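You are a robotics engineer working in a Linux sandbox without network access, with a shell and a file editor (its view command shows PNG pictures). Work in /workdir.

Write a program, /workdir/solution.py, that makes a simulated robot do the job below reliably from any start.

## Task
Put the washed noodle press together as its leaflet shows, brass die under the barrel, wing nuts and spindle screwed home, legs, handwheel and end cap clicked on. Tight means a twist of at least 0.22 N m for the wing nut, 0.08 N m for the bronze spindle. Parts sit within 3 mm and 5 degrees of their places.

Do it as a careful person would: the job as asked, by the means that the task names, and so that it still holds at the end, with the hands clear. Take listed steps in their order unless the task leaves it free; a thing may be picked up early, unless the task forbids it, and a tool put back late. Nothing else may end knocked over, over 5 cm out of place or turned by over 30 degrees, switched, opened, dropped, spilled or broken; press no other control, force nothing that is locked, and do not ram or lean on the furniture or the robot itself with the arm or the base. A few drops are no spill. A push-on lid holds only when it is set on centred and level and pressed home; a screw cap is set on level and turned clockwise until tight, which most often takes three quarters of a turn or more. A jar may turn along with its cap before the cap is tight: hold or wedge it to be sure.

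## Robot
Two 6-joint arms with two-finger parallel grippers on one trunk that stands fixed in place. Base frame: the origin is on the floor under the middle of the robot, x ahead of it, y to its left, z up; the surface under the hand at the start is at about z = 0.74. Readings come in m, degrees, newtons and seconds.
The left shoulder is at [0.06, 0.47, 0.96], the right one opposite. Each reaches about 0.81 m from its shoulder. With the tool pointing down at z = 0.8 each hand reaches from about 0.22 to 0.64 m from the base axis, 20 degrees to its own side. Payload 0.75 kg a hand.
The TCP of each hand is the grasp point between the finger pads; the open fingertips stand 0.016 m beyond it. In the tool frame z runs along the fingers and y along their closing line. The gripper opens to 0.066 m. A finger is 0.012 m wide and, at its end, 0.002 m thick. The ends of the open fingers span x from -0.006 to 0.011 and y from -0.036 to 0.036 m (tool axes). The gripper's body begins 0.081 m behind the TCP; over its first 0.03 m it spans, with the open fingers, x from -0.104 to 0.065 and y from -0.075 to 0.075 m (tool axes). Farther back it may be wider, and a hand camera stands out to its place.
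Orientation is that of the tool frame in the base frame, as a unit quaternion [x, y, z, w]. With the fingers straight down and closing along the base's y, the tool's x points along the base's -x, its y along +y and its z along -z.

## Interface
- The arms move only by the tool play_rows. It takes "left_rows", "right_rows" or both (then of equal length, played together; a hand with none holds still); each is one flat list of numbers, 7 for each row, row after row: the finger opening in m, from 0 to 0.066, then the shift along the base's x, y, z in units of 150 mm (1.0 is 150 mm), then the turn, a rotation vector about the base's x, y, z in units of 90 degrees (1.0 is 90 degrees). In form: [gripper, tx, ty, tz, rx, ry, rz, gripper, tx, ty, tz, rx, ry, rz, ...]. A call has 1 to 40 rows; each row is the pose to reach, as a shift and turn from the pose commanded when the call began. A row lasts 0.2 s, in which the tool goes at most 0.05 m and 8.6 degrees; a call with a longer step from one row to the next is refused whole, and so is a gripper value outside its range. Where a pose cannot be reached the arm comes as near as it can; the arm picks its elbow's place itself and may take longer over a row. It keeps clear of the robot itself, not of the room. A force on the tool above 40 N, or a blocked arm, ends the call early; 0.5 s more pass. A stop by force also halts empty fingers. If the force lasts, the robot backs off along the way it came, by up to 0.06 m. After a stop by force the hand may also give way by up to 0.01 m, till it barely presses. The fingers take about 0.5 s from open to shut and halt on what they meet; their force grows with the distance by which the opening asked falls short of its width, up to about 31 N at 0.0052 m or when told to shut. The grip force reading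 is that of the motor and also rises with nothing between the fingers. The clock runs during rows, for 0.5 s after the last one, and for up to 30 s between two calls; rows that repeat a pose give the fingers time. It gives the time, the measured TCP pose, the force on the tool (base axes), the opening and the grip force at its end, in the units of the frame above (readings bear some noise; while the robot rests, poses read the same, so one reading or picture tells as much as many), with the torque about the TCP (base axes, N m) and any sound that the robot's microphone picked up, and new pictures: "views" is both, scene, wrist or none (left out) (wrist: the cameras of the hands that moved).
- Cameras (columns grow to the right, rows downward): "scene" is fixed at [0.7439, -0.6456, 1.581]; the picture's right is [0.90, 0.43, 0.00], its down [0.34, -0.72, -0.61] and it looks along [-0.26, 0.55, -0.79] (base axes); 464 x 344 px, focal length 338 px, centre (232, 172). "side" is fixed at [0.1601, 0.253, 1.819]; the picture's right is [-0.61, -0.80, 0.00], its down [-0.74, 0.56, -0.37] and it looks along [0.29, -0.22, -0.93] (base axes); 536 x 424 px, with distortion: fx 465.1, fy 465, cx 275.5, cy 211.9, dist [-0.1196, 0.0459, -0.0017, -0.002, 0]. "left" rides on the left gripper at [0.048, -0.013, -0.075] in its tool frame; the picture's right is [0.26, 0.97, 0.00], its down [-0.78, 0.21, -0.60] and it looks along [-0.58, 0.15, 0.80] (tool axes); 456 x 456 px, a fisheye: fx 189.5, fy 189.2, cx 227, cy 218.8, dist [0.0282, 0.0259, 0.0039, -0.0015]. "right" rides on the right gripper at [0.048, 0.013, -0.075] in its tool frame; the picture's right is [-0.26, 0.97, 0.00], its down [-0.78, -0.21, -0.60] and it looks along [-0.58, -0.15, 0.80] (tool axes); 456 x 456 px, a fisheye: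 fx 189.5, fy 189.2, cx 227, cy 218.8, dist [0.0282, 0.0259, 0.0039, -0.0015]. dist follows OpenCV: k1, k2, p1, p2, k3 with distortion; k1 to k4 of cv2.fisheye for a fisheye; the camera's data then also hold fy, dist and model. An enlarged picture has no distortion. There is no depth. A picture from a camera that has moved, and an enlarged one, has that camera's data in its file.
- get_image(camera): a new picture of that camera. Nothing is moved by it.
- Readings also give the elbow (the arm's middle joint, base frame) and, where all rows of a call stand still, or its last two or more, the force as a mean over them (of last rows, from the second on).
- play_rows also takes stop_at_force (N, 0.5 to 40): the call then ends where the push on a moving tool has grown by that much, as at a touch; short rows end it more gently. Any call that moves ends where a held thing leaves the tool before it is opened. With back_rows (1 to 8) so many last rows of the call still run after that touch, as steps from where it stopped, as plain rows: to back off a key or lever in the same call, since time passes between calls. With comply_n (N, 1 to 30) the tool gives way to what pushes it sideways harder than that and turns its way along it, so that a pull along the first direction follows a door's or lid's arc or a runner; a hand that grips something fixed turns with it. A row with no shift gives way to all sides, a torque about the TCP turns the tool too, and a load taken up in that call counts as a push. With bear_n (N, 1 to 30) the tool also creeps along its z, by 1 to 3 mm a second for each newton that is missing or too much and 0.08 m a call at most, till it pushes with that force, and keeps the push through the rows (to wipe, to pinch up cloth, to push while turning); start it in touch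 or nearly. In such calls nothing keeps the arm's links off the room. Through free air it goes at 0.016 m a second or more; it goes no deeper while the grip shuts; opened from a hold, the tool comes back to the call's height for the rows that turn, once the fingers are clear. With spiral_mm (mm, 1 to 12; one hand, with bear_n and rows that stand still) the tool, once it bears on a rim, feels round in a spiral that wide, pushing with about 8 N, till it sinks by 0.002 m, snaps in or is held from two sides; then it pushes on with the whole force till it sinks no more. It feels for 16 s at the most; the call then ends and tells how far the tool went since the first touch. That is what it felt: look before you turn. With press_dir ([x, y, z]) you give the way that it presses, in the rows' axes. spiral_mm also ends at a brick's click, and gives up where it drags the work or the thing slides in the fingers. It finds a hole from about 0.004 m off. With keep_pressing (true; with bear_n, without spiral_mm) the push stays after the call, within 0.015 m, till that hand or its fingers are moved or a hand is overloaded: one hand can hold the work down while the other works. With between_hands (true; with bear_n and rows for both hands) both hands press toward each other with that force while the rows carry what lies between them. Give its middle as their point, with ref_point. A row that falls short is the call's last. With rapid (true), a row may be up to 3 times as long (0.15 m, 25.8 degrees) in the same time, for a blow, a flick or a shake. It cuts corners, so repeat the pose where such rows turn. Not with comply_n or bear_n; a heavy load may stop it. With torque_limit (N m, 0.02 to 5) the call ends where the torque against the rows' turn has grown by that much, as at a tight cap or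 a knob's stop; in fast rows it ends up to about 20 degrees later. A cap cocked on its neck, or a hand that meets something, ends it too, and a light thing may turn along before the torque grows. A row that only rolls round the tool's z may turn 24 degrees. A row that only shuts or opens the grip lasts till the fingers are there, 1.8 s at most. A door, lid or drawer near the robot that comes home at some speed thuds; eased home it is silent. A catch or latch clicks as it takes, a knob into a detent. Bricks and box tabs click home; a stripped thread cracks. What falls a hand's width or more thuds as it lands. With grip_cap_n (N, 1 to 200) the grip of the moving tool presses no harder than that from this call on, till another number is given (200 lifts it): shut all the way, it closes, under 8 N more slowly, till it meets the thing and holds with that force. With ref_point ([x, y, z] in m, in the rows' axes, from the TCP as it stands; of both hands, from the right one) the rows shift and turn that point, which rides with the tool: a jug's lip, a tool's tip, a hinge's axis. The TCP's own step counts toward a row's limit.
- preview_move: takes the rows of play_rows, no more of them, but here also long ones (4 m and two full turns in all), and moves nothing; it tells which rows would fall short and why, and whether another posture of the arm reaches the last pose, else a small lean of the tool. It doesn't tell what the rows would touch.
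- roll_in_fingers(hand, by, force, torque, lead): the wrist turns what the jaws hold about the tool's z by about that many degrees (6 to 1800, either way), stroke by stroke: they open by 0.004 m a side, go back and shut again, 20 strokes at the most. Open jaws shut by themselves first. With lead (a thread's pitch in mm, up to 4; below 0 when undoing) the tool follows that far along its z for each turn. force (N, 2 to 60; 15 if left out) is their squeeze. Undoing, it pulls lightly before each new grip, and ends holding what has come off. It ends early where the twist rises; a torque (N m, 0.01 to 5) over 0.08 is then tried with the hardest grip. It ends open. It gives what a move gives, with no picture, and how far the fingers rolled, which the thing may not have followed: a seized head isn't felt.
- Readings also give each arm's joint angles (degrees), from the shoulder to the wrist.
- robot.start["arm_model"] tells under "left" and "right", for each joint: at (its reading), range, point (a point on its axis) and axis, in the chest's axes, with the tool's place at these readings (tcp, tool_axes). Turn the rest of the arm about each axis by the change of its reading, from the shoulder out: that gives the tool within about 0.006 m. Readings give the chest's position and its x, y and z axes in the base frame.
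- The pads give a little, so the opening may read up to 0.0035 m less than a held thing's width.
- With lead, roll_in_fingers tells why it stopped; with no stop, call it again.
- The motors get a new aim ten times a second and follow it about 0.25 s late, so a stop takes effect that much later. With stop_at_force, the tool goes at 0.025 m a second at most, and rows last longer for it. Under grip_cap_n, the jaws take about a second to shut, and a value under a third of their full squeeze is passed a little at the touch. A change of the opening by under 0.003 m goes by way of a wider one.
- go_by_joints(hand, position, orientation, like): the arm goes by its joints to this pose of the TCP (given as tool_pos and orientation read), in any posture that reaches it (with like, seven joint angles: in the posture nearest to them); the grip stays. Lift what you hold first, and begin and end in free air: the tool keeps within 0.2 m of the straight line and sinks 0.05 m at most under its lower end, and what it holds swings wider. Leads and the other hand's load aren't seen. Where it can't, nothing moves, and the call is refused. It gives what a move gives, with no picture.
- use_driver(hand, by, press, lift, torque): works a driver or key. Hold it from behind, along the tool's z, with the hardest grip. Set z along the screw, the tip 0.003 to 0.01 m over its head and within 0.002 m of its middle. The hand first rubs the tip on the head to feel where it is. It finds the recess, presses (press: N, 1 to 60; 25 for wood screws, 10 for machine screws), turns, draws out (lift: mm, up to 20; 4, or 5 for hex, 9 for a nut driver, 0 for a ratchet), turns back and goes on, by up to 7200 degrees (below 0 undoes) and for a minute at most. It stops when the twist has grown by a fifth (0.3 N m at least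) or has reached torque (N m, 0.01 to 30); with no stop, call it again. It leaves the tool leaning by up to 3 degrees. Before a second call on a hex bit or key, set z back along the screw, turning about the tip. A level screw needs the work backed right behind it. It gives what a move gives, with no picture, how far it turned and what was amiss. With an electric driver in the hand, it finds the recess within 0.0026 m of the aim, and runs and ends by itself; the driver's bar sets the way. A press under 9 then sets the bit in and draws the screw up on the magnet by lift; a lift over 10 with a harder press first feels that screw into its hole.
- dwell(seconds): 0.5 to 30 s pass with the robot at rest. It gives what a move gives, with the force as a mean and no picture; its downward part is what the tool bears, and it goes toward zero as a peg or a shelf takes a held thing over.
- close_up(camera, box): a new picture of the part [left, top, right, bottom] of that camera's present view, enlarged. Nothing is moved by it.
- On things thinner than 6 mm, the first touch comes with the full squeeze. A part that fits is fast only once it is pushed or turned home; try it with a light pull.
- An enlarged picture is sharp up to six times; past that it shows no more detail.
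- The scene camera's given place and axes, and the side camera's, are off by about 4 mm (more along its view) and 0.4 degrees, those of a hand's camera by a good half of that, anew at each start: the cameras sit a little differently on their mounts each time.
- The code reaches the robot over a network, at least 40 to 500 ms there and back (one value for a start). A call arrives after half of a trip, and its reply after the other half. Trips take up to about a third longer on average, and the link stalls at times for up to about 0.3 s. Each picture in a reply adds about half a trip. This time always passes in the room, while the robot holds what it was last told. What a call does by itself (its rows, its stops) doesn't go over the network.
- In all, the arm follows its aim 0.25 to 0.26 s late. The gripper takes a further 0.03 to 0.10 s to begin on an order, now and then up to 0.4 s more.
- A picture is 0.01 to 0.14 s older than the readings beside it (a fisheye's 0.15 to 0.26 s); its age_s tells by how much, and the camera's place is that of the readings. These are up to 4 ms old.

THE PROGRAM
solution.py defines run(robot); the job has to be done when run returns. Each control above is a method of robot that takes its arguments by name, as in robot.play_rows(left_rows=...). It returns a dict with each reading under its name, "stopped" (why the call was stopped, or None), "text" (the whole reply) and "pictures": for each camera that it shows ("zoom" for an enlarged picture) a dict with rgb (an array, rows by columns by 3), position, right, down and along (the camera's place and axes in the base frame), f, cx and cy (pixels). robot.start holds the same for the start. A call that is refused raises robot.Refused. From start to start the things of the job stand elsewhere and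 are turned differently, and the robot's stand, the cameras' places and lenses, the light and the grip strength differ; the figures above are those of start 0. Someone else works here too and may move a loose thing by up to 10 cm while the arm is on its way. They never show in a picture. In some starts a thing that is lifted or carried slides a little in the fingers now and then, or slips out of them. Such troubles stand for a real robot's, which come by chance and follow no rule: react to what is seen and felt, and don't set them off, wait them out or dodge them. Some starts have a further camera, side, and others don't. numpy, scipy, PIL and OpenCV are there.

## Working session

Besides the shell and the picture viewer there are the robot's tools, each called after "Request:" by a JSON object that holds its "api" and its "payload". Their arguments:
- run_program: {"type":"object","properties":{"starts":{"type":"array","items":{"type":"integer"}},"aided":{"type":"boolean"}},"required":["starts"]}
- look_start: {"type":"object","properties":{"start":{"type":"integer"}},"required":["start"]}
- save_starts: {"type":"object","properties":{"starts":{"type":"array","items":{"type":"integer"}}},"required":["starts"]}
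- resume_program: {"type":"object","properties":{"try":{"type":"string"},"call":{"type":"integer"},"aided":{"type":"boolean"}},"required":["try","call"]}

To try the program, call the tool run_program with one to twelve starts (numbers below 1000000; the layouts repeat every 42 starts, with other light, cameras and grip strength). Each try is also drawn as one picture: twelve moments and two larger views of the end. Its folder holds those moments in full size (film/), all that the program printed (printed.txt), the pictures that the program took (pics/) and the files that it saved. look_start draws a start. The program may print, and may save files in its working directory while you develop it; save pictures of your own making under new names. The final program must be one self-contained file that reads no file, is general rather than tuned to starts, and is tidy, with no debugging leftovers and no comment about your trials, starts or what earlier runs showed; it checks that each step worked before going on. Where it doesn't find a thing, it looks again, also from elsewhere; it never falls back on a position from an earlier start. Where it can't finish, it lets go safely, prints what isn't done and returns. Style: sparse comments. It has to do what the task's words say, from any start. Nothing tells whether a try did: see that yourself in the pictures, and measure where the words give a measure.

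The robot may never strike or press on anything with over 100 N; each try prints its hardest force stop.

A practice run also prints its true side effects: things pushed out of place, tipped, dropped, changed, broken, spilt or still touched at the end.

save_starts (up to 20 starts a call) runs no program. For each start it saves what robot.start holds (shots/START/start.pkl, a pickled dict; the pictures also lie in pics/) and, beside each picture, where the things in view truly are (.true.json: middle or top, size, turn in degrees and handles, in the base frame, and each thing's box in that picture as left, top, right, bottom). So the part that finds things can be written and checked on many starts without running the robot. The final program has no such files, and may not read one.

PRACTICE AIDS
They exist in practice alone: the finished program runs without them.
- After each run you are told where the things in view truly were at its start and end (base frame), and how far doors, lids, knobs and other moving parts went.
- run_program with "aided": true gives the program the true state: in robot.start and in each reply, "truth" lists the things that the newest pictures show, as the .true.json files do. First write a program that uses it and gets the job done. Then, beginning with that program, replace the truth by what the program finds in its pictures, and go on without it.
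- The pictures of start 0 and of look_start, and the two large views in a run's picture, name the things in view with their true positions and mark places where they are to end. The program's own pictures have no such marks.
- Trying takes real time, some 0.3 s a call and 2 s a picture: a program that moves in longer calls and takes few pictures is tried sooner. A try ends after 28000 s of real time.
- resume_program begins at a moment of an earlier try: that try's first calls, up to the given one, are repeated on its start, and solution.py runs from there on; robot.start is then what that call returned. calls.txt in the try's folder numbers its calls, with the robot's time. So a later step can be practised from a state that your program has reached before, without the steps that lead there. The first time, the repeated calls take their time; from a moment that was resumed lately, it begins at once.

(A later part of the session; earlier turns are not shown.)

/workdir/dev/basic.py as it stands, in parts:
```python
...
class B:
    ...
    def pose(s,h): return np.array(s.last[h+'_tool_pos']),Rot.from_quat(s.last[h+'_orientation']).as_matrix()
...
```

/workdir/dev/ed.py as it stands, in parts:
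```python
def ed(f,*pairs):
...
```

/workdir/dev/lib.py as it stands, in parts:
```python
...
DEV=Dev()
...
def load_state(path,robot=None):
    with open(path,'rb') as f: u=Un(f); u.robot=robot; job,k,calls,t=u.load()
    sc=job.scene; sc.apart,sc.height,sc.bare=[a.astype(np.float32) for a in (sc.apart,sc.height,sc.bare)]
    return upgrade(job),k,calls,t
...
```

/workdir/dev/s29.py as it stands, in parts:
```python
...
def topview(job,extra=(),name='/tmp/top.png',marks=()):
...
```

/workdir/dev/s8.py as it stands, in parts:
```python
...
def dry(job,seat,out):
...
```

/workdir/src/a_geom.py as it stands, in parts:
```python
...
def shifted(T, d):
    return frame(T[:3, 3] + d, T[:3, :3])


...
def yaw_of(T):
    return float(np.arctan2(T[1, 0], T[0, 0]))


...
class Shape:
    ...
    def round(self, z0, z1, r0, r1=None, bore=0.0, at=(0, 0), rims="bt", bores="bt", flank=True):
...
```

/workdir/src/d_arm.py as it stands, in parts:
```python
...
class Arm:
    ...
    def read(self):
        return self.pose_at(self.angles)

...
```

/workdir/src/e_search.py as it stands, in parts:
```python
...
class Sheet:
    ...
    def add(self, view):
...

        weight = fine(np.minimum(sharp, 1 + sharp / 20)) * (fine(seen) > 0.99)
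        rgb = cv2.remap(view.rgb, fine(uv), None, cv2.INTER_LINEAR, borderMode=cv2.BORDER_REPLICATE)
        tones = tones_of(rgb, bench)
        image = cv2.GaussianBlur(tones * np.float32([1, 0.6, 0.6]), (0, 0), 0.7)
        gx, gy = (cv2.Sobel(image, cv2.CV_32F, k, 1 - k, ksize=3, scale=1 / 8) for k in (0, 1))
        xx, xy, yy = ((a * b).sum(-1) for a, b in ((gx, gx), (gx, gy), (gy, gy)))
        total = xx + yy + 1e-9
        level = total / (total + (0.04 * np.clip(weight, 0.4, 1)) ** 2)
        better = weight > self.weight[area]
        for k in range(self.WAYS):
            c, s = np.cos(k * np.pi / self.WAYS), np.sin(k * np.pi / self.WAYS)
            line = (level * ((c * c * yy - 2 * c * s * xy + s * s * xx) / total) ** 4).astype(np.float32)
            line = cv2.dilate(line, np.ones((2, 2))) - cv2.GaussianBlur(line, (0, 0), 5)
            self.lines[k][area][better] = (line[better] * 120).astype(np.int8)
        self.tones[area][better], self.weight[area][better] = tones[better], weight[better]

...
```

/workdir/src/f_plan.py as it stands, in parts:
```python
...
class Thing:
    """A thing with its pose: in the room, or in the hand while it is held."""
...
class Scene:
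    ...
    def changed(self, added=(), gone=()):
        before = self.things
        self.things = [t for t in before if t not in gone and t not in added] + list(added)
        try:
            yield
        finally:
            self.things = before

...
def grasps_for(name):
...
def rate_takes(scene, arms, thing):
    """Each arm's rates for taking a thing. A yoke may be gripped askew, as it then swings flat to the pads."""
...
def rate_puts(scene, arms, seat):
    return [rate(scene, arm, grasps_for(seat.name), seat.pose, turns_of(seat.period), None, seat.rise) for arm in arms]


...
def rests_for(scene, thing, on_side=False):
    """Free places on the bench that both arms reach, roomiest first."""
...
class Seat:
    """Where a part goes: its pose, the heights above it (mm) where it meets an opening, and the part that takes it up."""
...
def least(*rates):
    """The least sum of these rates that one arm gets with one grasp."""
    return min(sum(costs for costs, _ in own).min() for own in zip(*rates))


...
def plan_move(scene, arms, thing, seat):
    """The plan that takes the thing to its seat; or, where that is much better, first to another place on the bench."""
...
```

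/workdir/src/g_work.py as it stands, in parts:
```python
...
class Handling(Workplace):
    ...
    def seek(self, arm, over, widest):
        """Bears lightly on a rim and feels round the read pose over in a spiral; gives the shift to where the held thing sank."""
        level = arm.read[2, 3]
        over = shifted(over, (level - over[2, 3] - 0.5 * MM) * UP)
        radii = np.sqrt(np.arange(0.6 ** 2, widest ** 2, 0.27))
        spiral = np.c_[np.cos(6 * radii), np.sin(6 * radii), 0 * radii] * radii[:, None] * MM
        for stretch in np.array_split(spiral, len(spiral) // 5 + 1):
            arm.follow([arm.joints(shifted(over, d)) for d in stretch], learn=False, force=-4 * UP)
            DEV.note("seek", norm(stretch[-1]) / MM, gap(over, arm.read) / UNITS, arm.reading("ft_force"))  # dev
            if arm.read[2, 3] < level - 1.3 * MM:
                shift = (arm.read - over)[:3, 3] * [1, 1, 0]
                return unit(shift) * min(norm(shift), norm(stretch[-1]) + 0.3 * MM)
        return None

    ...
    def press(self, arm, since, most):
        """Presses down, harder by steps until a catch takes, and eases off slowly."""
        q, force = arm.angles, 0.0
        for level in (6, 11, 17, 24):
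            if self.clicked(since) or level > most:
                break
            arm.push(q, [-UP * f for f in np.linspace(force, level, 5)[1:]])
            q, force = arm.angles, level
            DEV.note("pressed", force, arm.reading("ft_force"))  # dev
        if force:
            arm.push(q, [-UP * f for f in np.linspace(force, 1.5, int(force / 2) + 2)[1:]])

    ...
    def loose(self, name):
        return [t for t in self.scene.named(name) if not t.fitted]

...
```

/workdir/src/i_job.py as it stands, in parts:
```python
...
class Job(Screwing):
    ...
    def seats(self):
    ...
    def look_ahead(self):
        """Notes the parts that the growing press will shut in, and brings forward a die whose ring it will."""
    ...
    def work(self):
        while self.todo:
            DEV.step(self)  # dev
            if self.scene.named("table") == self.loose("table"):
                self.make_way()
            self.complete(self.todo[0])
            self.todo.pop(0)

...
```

```bash
cd /workdir && cat dev/ed.py dev/s8.py dev/s14.py dev/s29.py; ls runs | tail -14; ls runs/038_start31 runs/038_start27; cat > /tmp/e1.py <<'E'
from ed import ed
ed('e_search.py','        level = total / (total','        strength = total / (total','line = (level * (','line = (strength * (')
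ed('g_work.py','''        level = arm.read[2, 3]
        over = shifted(over, (level - over''','''        rim = arm.read[2, 3]
        over = shifted(over, (rim - over''','if arm.read[2, 3] < level - 1.3','if arm.read[2, 3] < rim - 1.3',
'for level in (6, 11, 17, 24):','for harder in (6, 11, 17, 24):','or level > most','or harder > most','np.linspace(force, level, 5)','np.linspace(force, harder, 5)','q, force = arm.angles, level','q, force = arm.angles, harder')
E
PYTHONPATH=dev python3 /tmp/e1.py; grep -n "level" src/*.py
```

```text
def ed(f,*pairs):
    p='/workdir/src/'+f if not f.startswith('/') else f; s=open(p).read()
    for a,b in zip(pairs[::2],pairs[1::2]):
        if isinstance(a,tuple):
            i=s.index(a[0]); j=s.index(a[1],i+1) if a[1] else len(s); s=s[:i]+b+s[j:]
        else:
            assert s.count(a)==1,(s.count(a),a); s=s.replace(a,b)
    open(p,'w').write(s)
from lib import *
os.chdir('/workdir/dev/fake')
def dry(job,seat,out):
    txt=seat.name[:5]+('' if seat.host else '*')+':'; th=None
    for _ in range(9):
        L=[seat.meant] if seat.meant else job.loose(seat.name)
        if not L: out.append(seat.name+' none'); return
        p=cheapest(plan_move(job.scene,job.arms,t,seat) for t in L)
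        if not np.isfinite(p.cost) and seat.host and job.unblock(seat): continue
        if not np.isfinite(p.cost): th=L[0]; txt+='XXXX(%.0f,%.0f)'%tuple(min(norm((T[:3,3]-a.shoulder)[:2]) for a in job.arms)*100 for T in(th.pose,seat.pose)); th.pose=seat.pose; break
        th=p.thing; txt+=f'{p.arm.hand[0]}{180-lean_of(p.grasp.pose)/DEG:.0f}/{p.cost:.0f}'+'>'*p.resting+'~'*p.dragging+('[%.1f,%.1f]'%tuple(p.arm.overload(p.arm.true_joints(T@p.grasp.pose),th) for T in(p.source,p.goal)) if th.name=='table' else ''); th.pose=p.goal
        if not p.resting and not p.dragging: break
    th.fitted=bool(seat.host); seat.part=th
    if seat.host and seat.name in THREADS:
        sc=Screw(seat)
        try: w=best_swing(job.scene,job.arms,sc); txt+=f'@{w.span/DEG:.0f}'
        except Stuck: txt+='@XXXX'
        th.pose=sc.home
    out.append(txt)
if __name__=='__main__':
  for s in sys.argv[1].split(','):
    job=load_state(f'state_f{s}.pkl')[0]; out=[]; t0=time.time()
    job.todo=job.seats(); job.look_ahead(); t1=time.time()-t0; job.complete=lambda seat:dry(job,seat,out); DEV.step=lambda j:0
    job.work()
    print(s,f'({t1:.0f}+{time.time()-t0:.0f}s)',[t.name for t,_ in job.shut_in],' '.join(o for o in out if 'XX' in o or 'table' in o or '*' in o or '~' in o or int(re.findall(r'/(\d+)',o+'/99')[0])>=int(os.environ.get('C',20))),flush=True)
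from lib import *
import json
def pic(run,n):
    calls=[int(l.split()[0]) for l in open(f'/workdir/runs/{run}/calls.txt') if 'close_up' in l or 'get_image' in l]
    fs=sorted([f for f in glob.glob(f'/workdir/runs/{run}/pics/*.json') if '/000_' not in f],key=lambda f:int(f.split('/')[-1].split('_')[0]))
    f=fs[calls.index(n)]; d=json.load(open(f)); d['rgb']=cv2.imread(f[:-4]+'png')[:,:,::-1]; return d
if __name__=='__main__':
    ims=[]
    for run,ns in(('028_start5',(1250,1255,1290)),('028_start15',(1076,1110)),('028_start17',(1196,))):
        for n in ns:
            a=pic(run,n)['rgb'][:,:,::-1]; a=(255*(a/255.)**.5).astype(np.uint8); h,w=a.shape[:2]
            ims.append(cv2.rotate(a[h//4:3*h//4+h//8,w//5:w*4//5],cv2.ROTATE_180))
    mont(ims,3,520)
from lib import *
os.chdir('/tmp')
def topview(job,extra=(),name='/tmp/top.png',marks=()):
    sc=job.scene; im=np.full(Sheet.SIZE+(3,),255,np.uint8); im[sc.bare==0]=(200,200,200); im[sc.apart==0]=(120,120,120)
    im=np.ascontiguousarray(im)
    px=lambda P:(((np.asarray(P)[...,:2]-Sheet.CORNER)/MM)[...,::-1]).astype(np.int32)
    for col,ts in(((0,0,0),sc.things),((0,0,255),extra)):
        for t in ts:
            for u in px(apply(t.pose,np.vstack([t.shape.points,t.shape.hull]))): cv2.circle(im,tuple(map(int,u)),1,col,-1)
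    for P,col in marks: cv2.circle(im,tuple(map(int,px(P))),4,col,-1)
    for a in job.arms:
        for r in(.55,.6,.65,.7,.75): cv2.circle(im,tuple(map(int,px(a.shoulder))),int(r*1000),(255,180,0) if a.hand=='left' else (0,180,0),1)
    cv2.imwrite(name,im[::-1,::-1])
if __name__=='__main__':
    job=load_state('/workdir/runs/038_start27/state_5.pkl')[0]; sc=job.scene; seat=job.todo[0]; th=job.loose('table')[0]
    G=grasps_for('table')
    for pose in(th.pose,flat(.49,.18,BENCH,88.5*DEG)):
        th.pose=pose
        takes=rate_takes(sc,job.arms,th)
        with sc.changed(gone=[th]):
            puts=rate_puts(sc,job.arms,seat); rests=rests_for(sc,th)
        for a,t,p in zip(job.arms,takes,puts):
            print(a.hand,'take',t[0].min().round(1),np.isfinite(t[0]).sum(),'put',p[0].min().round(1),np.isfinite(p[0]).sum(),'both',(t[0]+p[0]).min())
        print([ (T[:2,3].round(2).tolist(),round(yaw_of(T)/DEG)) for T in rests])
    topview(job,[Thing(th.kind,T) for T in rests])
036_start22
036_start23
036_start3
036_start5
037_start3
037_start45
038_start24
038_start25
038_start26
038_start27
038_start28
038_start29
038_start30
038_start31
runs/038_start27:
calls.txt
dbg
film
film.png
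log.txt
pics
printed.txt
solution.py
state_0.pkl
state_1.pkl
state_2.pkl
state_3.pkl
state_4.pkl
state_5.pkl

runs/038_start31:
calls.txt
dbg
film
film.png
log.txt
pics
printed.txt
solution.py
state_0.pkl
state_1.pkl
state_10.pkl
state_11.pkl
state_12.pkl
state_13.pkl
state_14.pkl
state_2.pkl
state_3.pkl
state_4.pkl
state_5.pkl
state_6.pkl
state_7.pkl
state_8.pkl
state_9.pkl
src/a_geom.py:101:def level(T, z):
src/g_work.py:270:        pose = level(fit.pose, thing.pose[2, 3])
src/g_work.py:531:        self.carry, arm.held, arm.load, thing.pose = None, None, 0.0, level(plan.goal, plan.goal[2, 3])
src/g_work.py:586:            thing.pose = level(fit.pose, fit.pose[2, 3])
src/g_work.py:608:                        thing.pose = level(fit.pose, pose[2, 3])
src/h_screw.py:39:        """The tool's pose on the part. Wings are tall enough to be taken at one level all the way down."""
```

```bash
cd /workdir && cat src/d_arm.py
```

```text
# ---------------------------------------------------------------- arms

OPEN = 0.066
JOINT_ZEROS = np.array([0, -78.795, -11.19, 0, -0.04, 0])
FRICTION = np.array([0.13, 1.15, 0.42, 0.1, 0.14, 0.1]) * DEG
SAG = np.array([0, 0.2, 0.09, 0.65, 0.65, 0]) * DEG
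GIVE = np.array([0.37, 0.2, 0.1, 0.6, 0.65, 4.5]) * DEG
JOINT_LIMITS = np.array([[-170, -170, 3, -170, -100, -174], [170, -9.1, 165, 170, 125, 174]]) * DEG
STILL = np.array([0.015, 0.015, 0.03, 0.04, 0.03, 0.04]) * DEG
OFFSET_SPREAD = np.array([1.3, 1.3, 1.3, 3, 3, 2.5]) * DEG
LINK_WEIGHTS = (7.84, 6.86, 1.96, 6.86)
MOST_LIFT, OVERTAXED = 12.35, 0.3


class Setback(Exception):
    """A step did not go as planned."""


class Stopped(Setback):
    """A move ended early."""


class Missing(Setback):
    """A part is not found anywhere."""


class Stuck(Setback):
    """No move is found that has reach and room."""


def jacobian_at(shoulder, q):
    T, points, axes = forward(shoulder, q)
    return T, np.r_[np.cross(axes, T[:3, 3] - points).T, axes.T]


def weight_torques(shoulder, q, carried=0.0):
    """What each joint bears of the arm's weight and a carried one, for any array of joint angles."""
    T, P, A = forward(shoulder, q)
    centres = [(P[1] + P[2]) / 2, (P[2] + P[3]) / 2, P[4], P[5] + 0.08 * T[..., :3, 2], T[..., :3, 3]]
    loads = list(zip((*LINK_WEIGHTS, carried), centres, (2, 3, 4, 6, 6)))
    return np.array([sum(w * (np.cross(UP, c - P[j]) * A[j]).sum(-1) for w, c, k in loads if k > j) for j in range(6)])


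class Misreading:
    """Learns how the true tool pose differs from the read one: joint offsets plus a part that varies with posture."""

    def __init__(self, shoulder):
        self.shoulder, self.samples, self.solved = shoulder, [], None

    def rigid_part(self):
        """The joints' offsets and the shoulder's shift."""
        if self.solved is None:
            return np.zeros(6), np.zeros(3)
        x = self.solved[1].T @ self.solved[3]
        return x[:6] * OFFSET_SPREAD, x[6:9] * 7 * MM

    def features(self, q):
        T, J = jacobian_at(self.shoulder, q)
        slide = np.r_[np.eye(3), np.zeros((3, 3))]
        return np.hstack([J * OFFSET_SPREAD, slide * 7 * MM, slide @ T[:3, :3] * 2 * MM])

    def kernel(self, qa, Fa, qb, Fb):
        apart = (((qa[:, None] - qb[None]) / [0.3, 0.35, 0.5, 0.6, 0.6, 1.0]) ** 2).sum(-1)
        local = np.diag([2.2 * MM] * 3 + [0.55 * DEG] * 3) ** 2
        return Fa @ Fb.T + np.kron(0.85 * np.exp(-0.5 * apart) + 0.15 * np.exp(-8 * apart), local)

    def add(self, q, error, cov):
        noise = cov + np.diag([0.35 * MM] * 3 + [0.1 * DEG] * 3) ** 2
        self.samples = [s for s in self.samples if np.abs(s[0] - q).max() > 0.05][-45:] + [(q, self.features(q), error, noise)]
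        qs, F = np.array([s[0] for s in self.samples]), np.vstack([s[1] for s in self.samples])
        K = self.kernel(qs, F, qs, F)
        for i, s in enumerate(self.samples):
            K[6 * i:6 * i + 6, 6 * i:6 * i + 6] += s[3]
        K = np.linalg.inv(K)
        self.solved = qs, F, K, K @ np.concatenate([s[2] for s in self.samples])

    def predict(self, q):
        F = self.features(q)
        cov = self.kernel(q[None], F, q[None], F)
        if self.solved is None:
            return np.zeros(6), cov
        qs, Fs, K, weights = self.solved
        cross = self.kernel(q[None], F, qs, Fs)
        return cross @ weights, cov - cross @ K @ cross.T


class Arm:
    """One arm. Its moves are aimed at read poses, and lead each joint by the lag that its friction causes."""

    def __init__(self, link, hand):
        self.link, self.hand = link, hand
        start = link.last
        self.shoulder = np.array(start["arm_model"][hand]["point"][1]) + np.round(start["chest position"], 3)
        self.signs = np.array([-1, 1, 1, -1, 1, -1]) if hand == "left" else np.ones(6)
        self.misreading = Misreading(self.shoulder)
        self.command = self.reported
        self.opening = OPEN
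        self.learned = np.zeros((2, 6))
        self.held, self.load, self.strength = None, 0.0, MOST_LIFT
        self.eye = start["pictures"][hand]
        self.mount = self.find_mount()

    def reading(self, name):
        return self.link.last[f"{self.hand}_{name}"]

    @property
    def reported(self):
        return frame(self.reading("tool_pos"), Rotation.from_quat(self.reading("orientation")).as_matrix())

    @property
    def angles(self):
        """The joint angles that agree best with the angles and the pose as read."""
        q = (np.delete(self.reading("joint angles"), 2) * self.signs + JOINT_ZEROS) * DEG
        T, J = jacobian_at(self.shoulder, q)
        weights = 1 / np.array([0.12 * MM] * 3 + [0.09 * DEG] * 3)
        J = J * weights[:, None]
        return q + np.linalg.solve(J.T @ J + np.eye(6) / (0.03 * DEG) ** 2, J.T @ (gap(T, self.reported) * weights))

    @property
    def read(self):
        return self.pose_at(self.angles)

    @property
    def width(self):
        return float(self.reading("gripper_width"))

    def joints(self, T):
        return joints_for(self.shoulder, T)

    def pose_at(self, q):
        return forward(self.shoulder, q)[0]

    def true_of(self, T):
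        return nudged(T, self.misreading.predict(self.joints(T))[0])

    def read_of(self, T):
        guess = T
        for _ in range(3):
            guess = nudged(T, -self.misreading.predict(self.joints(guess))[0])
        return guess

    def true_joints(self, T):
        """The joint readings, roughly, for any array of true tool poses."""
        offsets, shift = self.misreading.rigid_part()
        return joints_for(self.shoulder + shift, T) - offsets

    def rough_pose(self, q):
        offsets, shift = self.misreading.rigid_part()
        return forward(self.shoulder + shift, q + offsets)[0]

    def margin(self, T):
        return reach_margin(self.true_joints(T))

    def forearm(self, T):
        """Points under and beside the forearm for an array of tool poses."""
        _, points, axes = forward(self.shoulder, self.joints(T))
        below = np.cross(axes[2], axes[3])
        ring = np.stack([below, axes[2], -axes[2], unit(below + axes[2]), unit(below - axes[2])], 1) * 0.038
        return np.concatenate([(points[3] - axes[3] * back)[:, None] + ring for back in np.arange(0, 0.2, 0.025)], 1)

    def overload(self, q, thing):
        """By how many N m a thing is too heavy for the shoulder to raise it. It can still be held and lowered."""
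        return weight_torques(self.shoulder, q, thing.kind.weight if thing else 0.0)[1] - self.strength

    @property
    def overtaxed(self):
        return self.overload(self.angles, self.held) > OVERTAXED

    def lags(self, q):
        """Command minus joint angle while each joint runs down (row 0) or up (row 1)."""
        load = weight_torques(self.shoulder, q, self.load)
        friction = FRICTION + np.eye(6)[1] * 0.12 * DEG * (load[1] - 7)
        return np.array([-friction, friction]) - load * SAG + self.learned

    def give(self, q, force):
        """How far the joints yield when the tool exerts a force (and torque)."""
        return jacobian_at(self.shoulder, q)[1][:len(force)].T @ force * GIVE

    def resync(self):
        """Makes the commanded pose known again, and holds the arm where it is."""
        q = self.angles
        T = self.pose_at(np.clip(q + self.lags(q).mean(0), *JOINT_LIMITS))
        self.command = self.read
        self.link.call("go_by_joints", hand=self.hand, position=T[:3, 3].tolist(), like=list(self.reading("joint angles")),
                       orientation=Rotation.from_matrix(T[:3, :3]).as_quat().tolist())
        self.command = T

    def play(self, poses, openings=None, **options):
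        """Plays commanded poses, with further rows between any that lie too far apart."""
        openings = [self.opening] * len(poses) if openings is None else openings
        steps, last = [], self.command
        for T, opening in zip(poses, openings):
            d = gap(last, T)
            count = int(max(norm(d[:3]) / 0.047, norm(d[3:]) / (8.2 * DEG))) + 1
            steps += [(nudged(last, d * (k + 1) / count), opening) for k in range(count)]
            last = T
        while steps:
            rows = []
            for T, opening in steps[:40]:
                d = gap(self.command, T)
                if norm(d[3:]) > 170 * DEG:
                    break
                rows += [float(opening), *(d[:3] / 0.15).tolist(), *(d[3:] / (90 * DEG)).tolist()]
            (T, self.opening), steps = steps[len(rows) // 7 - 1], steps[len(rows) // 7:]
            reply = self.link.call("play_rows", **{f"{self.hand}_rows": rows}, **options)
            self.command = T
            if reply["stopped"] or "out of reach" in reply["text"]:
                self.resync()
                raise Stopped(f"the {self.hand} arm was stopped ({reply['stopped'] or 'out of reach'})")
        return reply

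    def follow(self, path, learn=True, force=(0, 0, 0), **options):
        """Runs through joint angles, one set to a row, after a row that takes up the friction; bears with force."""
        q = self.angles
        lead, ways, poses = self.joints(self.command) - q - self.give(q, force), np.zeros(6), []
        for target in path:
            if target[1] < q[1] and not np.any(force) and self.overload(target, self.held) > OVERTAXED:
                target = np.where(np.arange(6) == 1, q, target)
            (low, high), give = self.lags(target), self.give(target, force)
            moves = np.abs(target - q) > STILL
            ways = np.where(moves, np.sign(target - q), ways)
            before, lead = lead, np.where(ways > 0, high, np.where(ways < 0, low, lead))
            if not poses and np.abs(lead - before)[1:3].max() > 0.5 * DEG:
                poses.append(self.pose_at(q + give + before + 0.85 * (lead - before)))
            q = np.where(moves, target, q)
            poses.append(self.pose_at(np.clip(target + give + lead, *JOINT_LIMITS)))
        reply = self.play(poses, **options)
        if learn:
            miss = np.clip(target - self.angles, -0.5 * FRICTION, 0.5 * FRICTION)
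            for j in np.nonzero(ways)[0]:
                self.learned[int(ways[j] > 0), j] += miss[j] * (0.6 if j == 1 else 0.3)
        return reply

    def line(self, *poses, pace=5 * MM, **options):
        """Goes straight to one read pose after the other, slowing toward each."""
        start, path = self.read, []
        for T in poses:
            d = gap(start, T)
            count = int(max(norm(d[:3]), norm(d[3:]) * 0.15) / pace) + 2
            path += [self.joints(nudged(start, d * (1 - (1 - k / count) ** 2))) for k in range(1, count + 1)]
            start = T
        return self.follow(path, **options)

    def lift(self, height):
        """Lifts what the fingers hold, and corrects its weight by how far the arm falls short."""
        aim, self.load = shifted(self.read, height * UP), self.held.kind.weight
        self.line(aim, learn=False)
        q = self.angles
        sink = (jacobian_at(self.shoulder, q)[1] @ self.give(q, UP))[2]
        self.load = max(0.0, self.load + float(np.clip(0.45 * (aim[2, 3] - self.read[2, 3]) / sink, -2, 2)))

    def push(self, q, forces, **options):
        """Leans on what the hand touches at joint angles q with one force (and torque) after the other."""
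        low, high = self.lags(q)
        poses = []
        for force in forces:
            give = self.give(q, force)
            command = q + give + (low + high) / 2 + np.clip(2 * give, (low - high) / 2, (high - low) / 2)
            poses.append(self.pose_at(np.clip(command, *JOINT_LIMITS)))
        return self.play(poses, **options)

    def grip(self, *openings, force=200):
        self.play([self.command] * (len(openings) + 1), openings + openings[-1:], grip_cap_n=force)

    def release(self, opening):
        """Opens the fingers; a stop by force halts them, so they are then told again."""
        for _ in range(2):
            with contextlib.suppress(Stopped):
                return self.grip(opening)
        return self.grip(opening)

    def views(self, *balls, whole=False):
        """The hand camera's pictures of (centre, radius) balls, placed where the hand is believed, and that pose."""
        self.link.call("dwell", seconds=0.6)
        lens, tool = View(self.eye), self.true_of(self.read)
        lens.pose = tool @ self.mount
        views = [self.link.enlarged(self.hand, lens, *ball) for ball in balls]
        if whole:
            views.append(View(self.link.call("get_image", camera=self.hand)["pictures"][self.hand]))
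        tool = self.true_of(self.read)
        for view in views:
            view.pose, view.blockers = tool @ self.mount, hand_bodies(tool, self.width + 2 * MM, 1.5 * MM)
        return views, tool

    def find_mount(self):
        """Places the camera on the hand by the outlines of the open fingers."""
        view = View(self.eye)
        view.pose = inv(self.reported) @ view.given
        outline = Shape()
        for side in (-1, 1):
            for a, b in FINGER_OUTLINE:
                ends = (np.array([a, b]) + [0, self.width / MM / 2, 0]) * [1, side, 1]
                outline.line(*ends, count=int(norm(ends[1] - ends[0]) / 2) + 1)

        def edges_at(pose):
            view.pose = pose
            return [Edges(view, outline.points, outline.tangents)]

        fit = fit_pose(view.pose, spread_of([2, 2, 3], 0.25), view.eye, edges_at, -1, rounds=4)
        return fit.pose


class Link:
    """The robot and its latest readings."""

    def __init__(self, robot):
        self.robot, self.last, self.sounds = robot, dict(robot.start), []

    def call(self, name, **arguments):
        try:
            reply = getattr(self.robot, name)(**arguments)
        except self.robot.Refused as refusal:
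            raise Setback(f"{name} was refused: {refusal}") from None
        self.last.update(reply)
        for line in reply["text"].splitlines():
            if line.startswith("heard"):
                self.sounds += re.findall("snap|pop|crack|thud", line)
        DEV.call(name, arguments, reply)  # dev
        return reply

    def enlarged(self, camera, view, centre, radius):
        """An enlarged picture that holds the ball round centre."""
        ray = unit(centre - view.eye)
        side = unit(np.cross(ray, view.pose[:3, 1]))
        ring = [np.cos(a) * side + np.sin(a) * np.cross(ray, side) for a in np.arange(8) * np.pi / 4]
        uv = view.project(centre + radius * np.array(ring))
        low, high = np.clip(uv.min(0), 0, view.size - 20), np.clip(uv.max(0), 20, view.size)
        box = [int(v) for v in np.r_[low, np.maximum(high, low + 20)]]
        return View(self.call("close_up", camera=camera, box=box)["pictures"]["zoom"])
```

```bash
cd /workdir && cat > dev/s34.py <<'E'
from s8 import *
def go(path,tweak=None,fresh=True):
    job=load_state(path)[0]; out=[]; t0=time.time()
    if tweak: tweak(job)
    if fresh: job.todo=job.seats(); job.shut_in=[]; job.look_ahead()
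    t1=time.time()-t0; job.complete=lambda seat:dry(job,seat,out); DEV.step=lambda j:0
    job.work()
    print(path[-24:],f'({t1:.0f}+{time.time()-t0:.0f}s)',[t.name for t,_ in job.shut_in],' '.join(o for o in out if 'XX' in o or 'table' in o or '*' in o or '~' in o or int(re.findall(r'/(\d+)',o+'/99')[0])>=int(os.environ.get('C',20))),flush=True)
if __name__=='__main__':
    for s in sys.argv[1].split(','): go(glob.glob(f'/workdir/runs/038_start{s}/state_0.pkl')[0])
E
cd dev; (timeout 560 python3 s34.py 27,24 > /tmp/o1 2>&1 &) ; timeout 560 python3 s34.py 25,26,28,29,30 ; cat /tmp/o1
```

```text
/038_start25/state_0.pkl (9+65s) [] brass*:r40/8 table:l45/16[-0.7,1.8]
/038_start26/state_0.pkl (9+104s) [] table:l20/27~[0.2,-4.2]l50/10[-1.2,1.1] lid:r15/21>l45/11 yoke:r40/36~l45/21 wing :r40/26>l25/6@129 handw:r35/22>l40/8 end c:r15/25>l40/9
/038_start28/state_0.pkl (10+105s) [] table:l45/25[-0.0,1.8]
/038_start29/state_0.pkl (7+54s) [] table:l0/26~[0.9,-0.3]l50/11[-1.3,1.1]
/038_start30/state_0.pkl (7+76s) [] table:l5/9[-1.3,1.1] yoke:r30/30>l30/6 wing :r20/22>l15/6@150
/038_start27/state_0.pkl (8+116s) [] table:l20/54~[0.4,-2.0]XXXX(50,58) handwheel none white die none
The press will bar the way to the ring of the black die, so that die goes in first.
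The press will bar the way to the ring of the white die, so that die goes in first.
/038_start24/state_0.pkl (6+145s) [] yoke*:r45/29~r20/14 table:l0/20~[0.3,-0.6]l0/7[-0.6,0.5] wing :r10/22>l15/6@150 end c:r5/23>l20/7
```

```bash
cd /workdir/dev && cat > s35.py <<'E'
from s8 import *
import s29
job=load_state('/workdir/runs/038_start27/state_5.pkl')[0]; sc=job.scene; seat=job.todo[0]; th=job.loose('table')[0]
for t in sc.things: print(t.name,t.pose[:3,3].round(3),round(yaw_of(t.pose)/DEG),t.fitted)
p=plan_move(sc,job.arms,th,seat); print(p.cost,p.dragging,p.resting,p.goal[:2,3],yaw_of(p.goal)/DEG); th.pose=p.goal
G=grasps_for('table')
for daring in(0,3*MM):
  sc.daring=daring
  bars=[t for t in sc.things if t.name in PINCHES and not t.fitted and t is not th]
  for gone in([],bars):
    with sc.changed(gone=gone):
        t0=time.time(); p=plan_move(sc,job.arms,th,seat); print(daring,len(gone),p.cost,p.dragging,p.resting,p.arm and p.arm.hand,p.goal is not None and (p.goal[:2,3],yaw_of(p.goal)/DEG),time.time()-t0)
        takes=rate_takes(sc,job.arms,th)
        with sc.changed(gone=[th]):
            puts=rate_puts(sc,job.arms,seat); rests=rests_for(sc,th)
            for a,t,p in zip(job.arms,takes,puts):
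                print('  ',a.hand,'take',t[0].min().round(1),np.isfinite(t[0]).sum(),'put',p[0].min().round(1),np.isfinite(p[0]).sum(),'both',(t[0]+p[0]).min())
            if gone:
              for T in rests:
                r=Thing(th.kind,T); up=rate_takes(sc,job.arms,r); dn=rate_puts(sc,job.arms,Seat('table',T))
                print('    ',T[:2,3].round(2),round(yaw_of(T)/DEG),'in',round(least(takes,dn),1),'out',round(least(up,puts),1))
s29.topview(job,[Thing(th.kind,T) for T in rests])
E
timeout 560 python3 s35.py
```

```text
base [ 0.48 -0.1   0.74] -85 True
table [0.56 0.14 0.74] 70 False
yoke [ 0.57 -0.32  0.74] 93 False
seal [0.32 0.02 0.75] 0 False
 [0.32 0.02 0.74] 0 False
lid [ 0.49 -0.37  0.74] 0 False
barrel [0.33 0.11 0.74] 0 False
piston [ 0.32 -0.24  0.74] 0 False
brass die [ 0.31 -0.06  0.74] 0 False
black die [ 0.32 -0.13  0.74] 0 False
spindle [ 0.42 -0.38  0.74] 0 False
holder [ 0.41 -0.44  0.74] 0 False
end cap [ 0.34 -0.35  0.74] 0 False
wing nut [ 0.38 -0.26  0.74] 52 False
wing nut [ 0.44 -0.29  0.74] 87 False
leg [ 0.54 -0.02  0.76] 45 True
leg [ 0.47 -0.02  0.76] -45 True
leg [ 0.55 -0.17  0.76] 35 True
leg [ 0.48 -0.18  0.76] 35 True
dish [ 0.51 -0.1   0.76] -75 True
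54.083548971267575 True False [0.47 0.18] 70.47413668071947
0 0 inf False False None False 8.407399654388428
   left take 4.6 6 put inf 0 both inf
   right take inf 0 put 0.8 79 both inf
0 11 inf False True None False 16.392712593078613
   left take 4.6 6 put inf 0 both inf
   right take inf 0 put 0.8 79 both inf
     [0.38 0.1 ] 155 in 5.9 out inf
     [ 0.32 -0.12] 90 in inf out 7.9
     [0.42 0.09] 165 in 6.1 out inf
     [0.35 0.14] 125 in 5.8 out inf
     [0.46 0.07] 5 in 7.3 out inf
     [0.39 0.14] 0 in 6.2 out inf
     [0.39 0.14] 20 in 6.1 out inf
     [0.39 0.14] 65 in 5.8 out inf
     [0.39 0.14] 110 in 5.7 out inf
     [0.39 0.14] 130 in 5.8 out inf
     [0.39 0.14] 150 in 5.9 out inf
     [0.39 0.14] 170 in 6.1 out inf
     [ 0.33 -0.16] 95 in inf out 8.1
     [0.43 0.13] 5 in 6.2 out inf
     [0.43 0.13] 25 in 6.1 out inf
     [0.43 0.13] 45 in 5.9 out inf
     [0.43 0.13] 65 in 5.8 out inf
     [0.43 0.13] 85 in 5.7 out inf
     [0.43 0.13] 105 in 5.7 out inf
     [0.43 0.13] 125 in 5.7 out inf
     [0.43 0.13] 145 in 5.8 out inf
     [0.43 0.13] 165 in 6.0 out inf
0.003 0 inf False False None False 8.78543734550476
   left take 2.5 20 put inf 0 both inf
   right take inf 0 put 0.8 80 both inf
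0.003 11 inf False True None False 16.076979160308838
   left take 2.5 20 put inf 0 both inf
   right take inf 0 put 0.8 80 both inf
     [0.38 0.1 ] 155 in 3.8 out inf
     [ 0.32 -0.12] 90 in inf out 4.9
     [0.42 0.09] 165 in 3.9 out inf
     [0.35 0.14] 125 in 3.6 out inf
     [0.46 0.07] 5 in 4.9 out inf
     [0.39 0.14] 0 in 4.0 out inf
     [0.39 0.14] 20 in 4.0 out inf
     [0.39 0.14] 65 in 3.6 out inf
     [0.39 0.14] 110 in 3.5 out inf
     [0.39 0.14] 130 in 3.6 out inf
     [0.39 0.14] 150 in 3.7 out inf
     [0.39 0.14] 170 in 3.9 out inf
     [ 0.33 -0.16] 95 in inf out 5.0
     [0.43 0.13] 5 in 4.1 out inf
     [0.43 0.13] 25 in 3.9 out inf
     [0.43 0.13] 45 in 3.7 out inf
     [0.43 0.13] 65 in 3.6 out inf
     [0.43 0.13] 85 in 3.5 out inf
     [0.43 0.13] 105 in 3.5 out inf
     [0.43 0.13] 125 in 3.6 out inf
     [0.43 0.13] 145 in 3.7 out inf
     [0.43 0.13] 165 in 3.8 out inf
```

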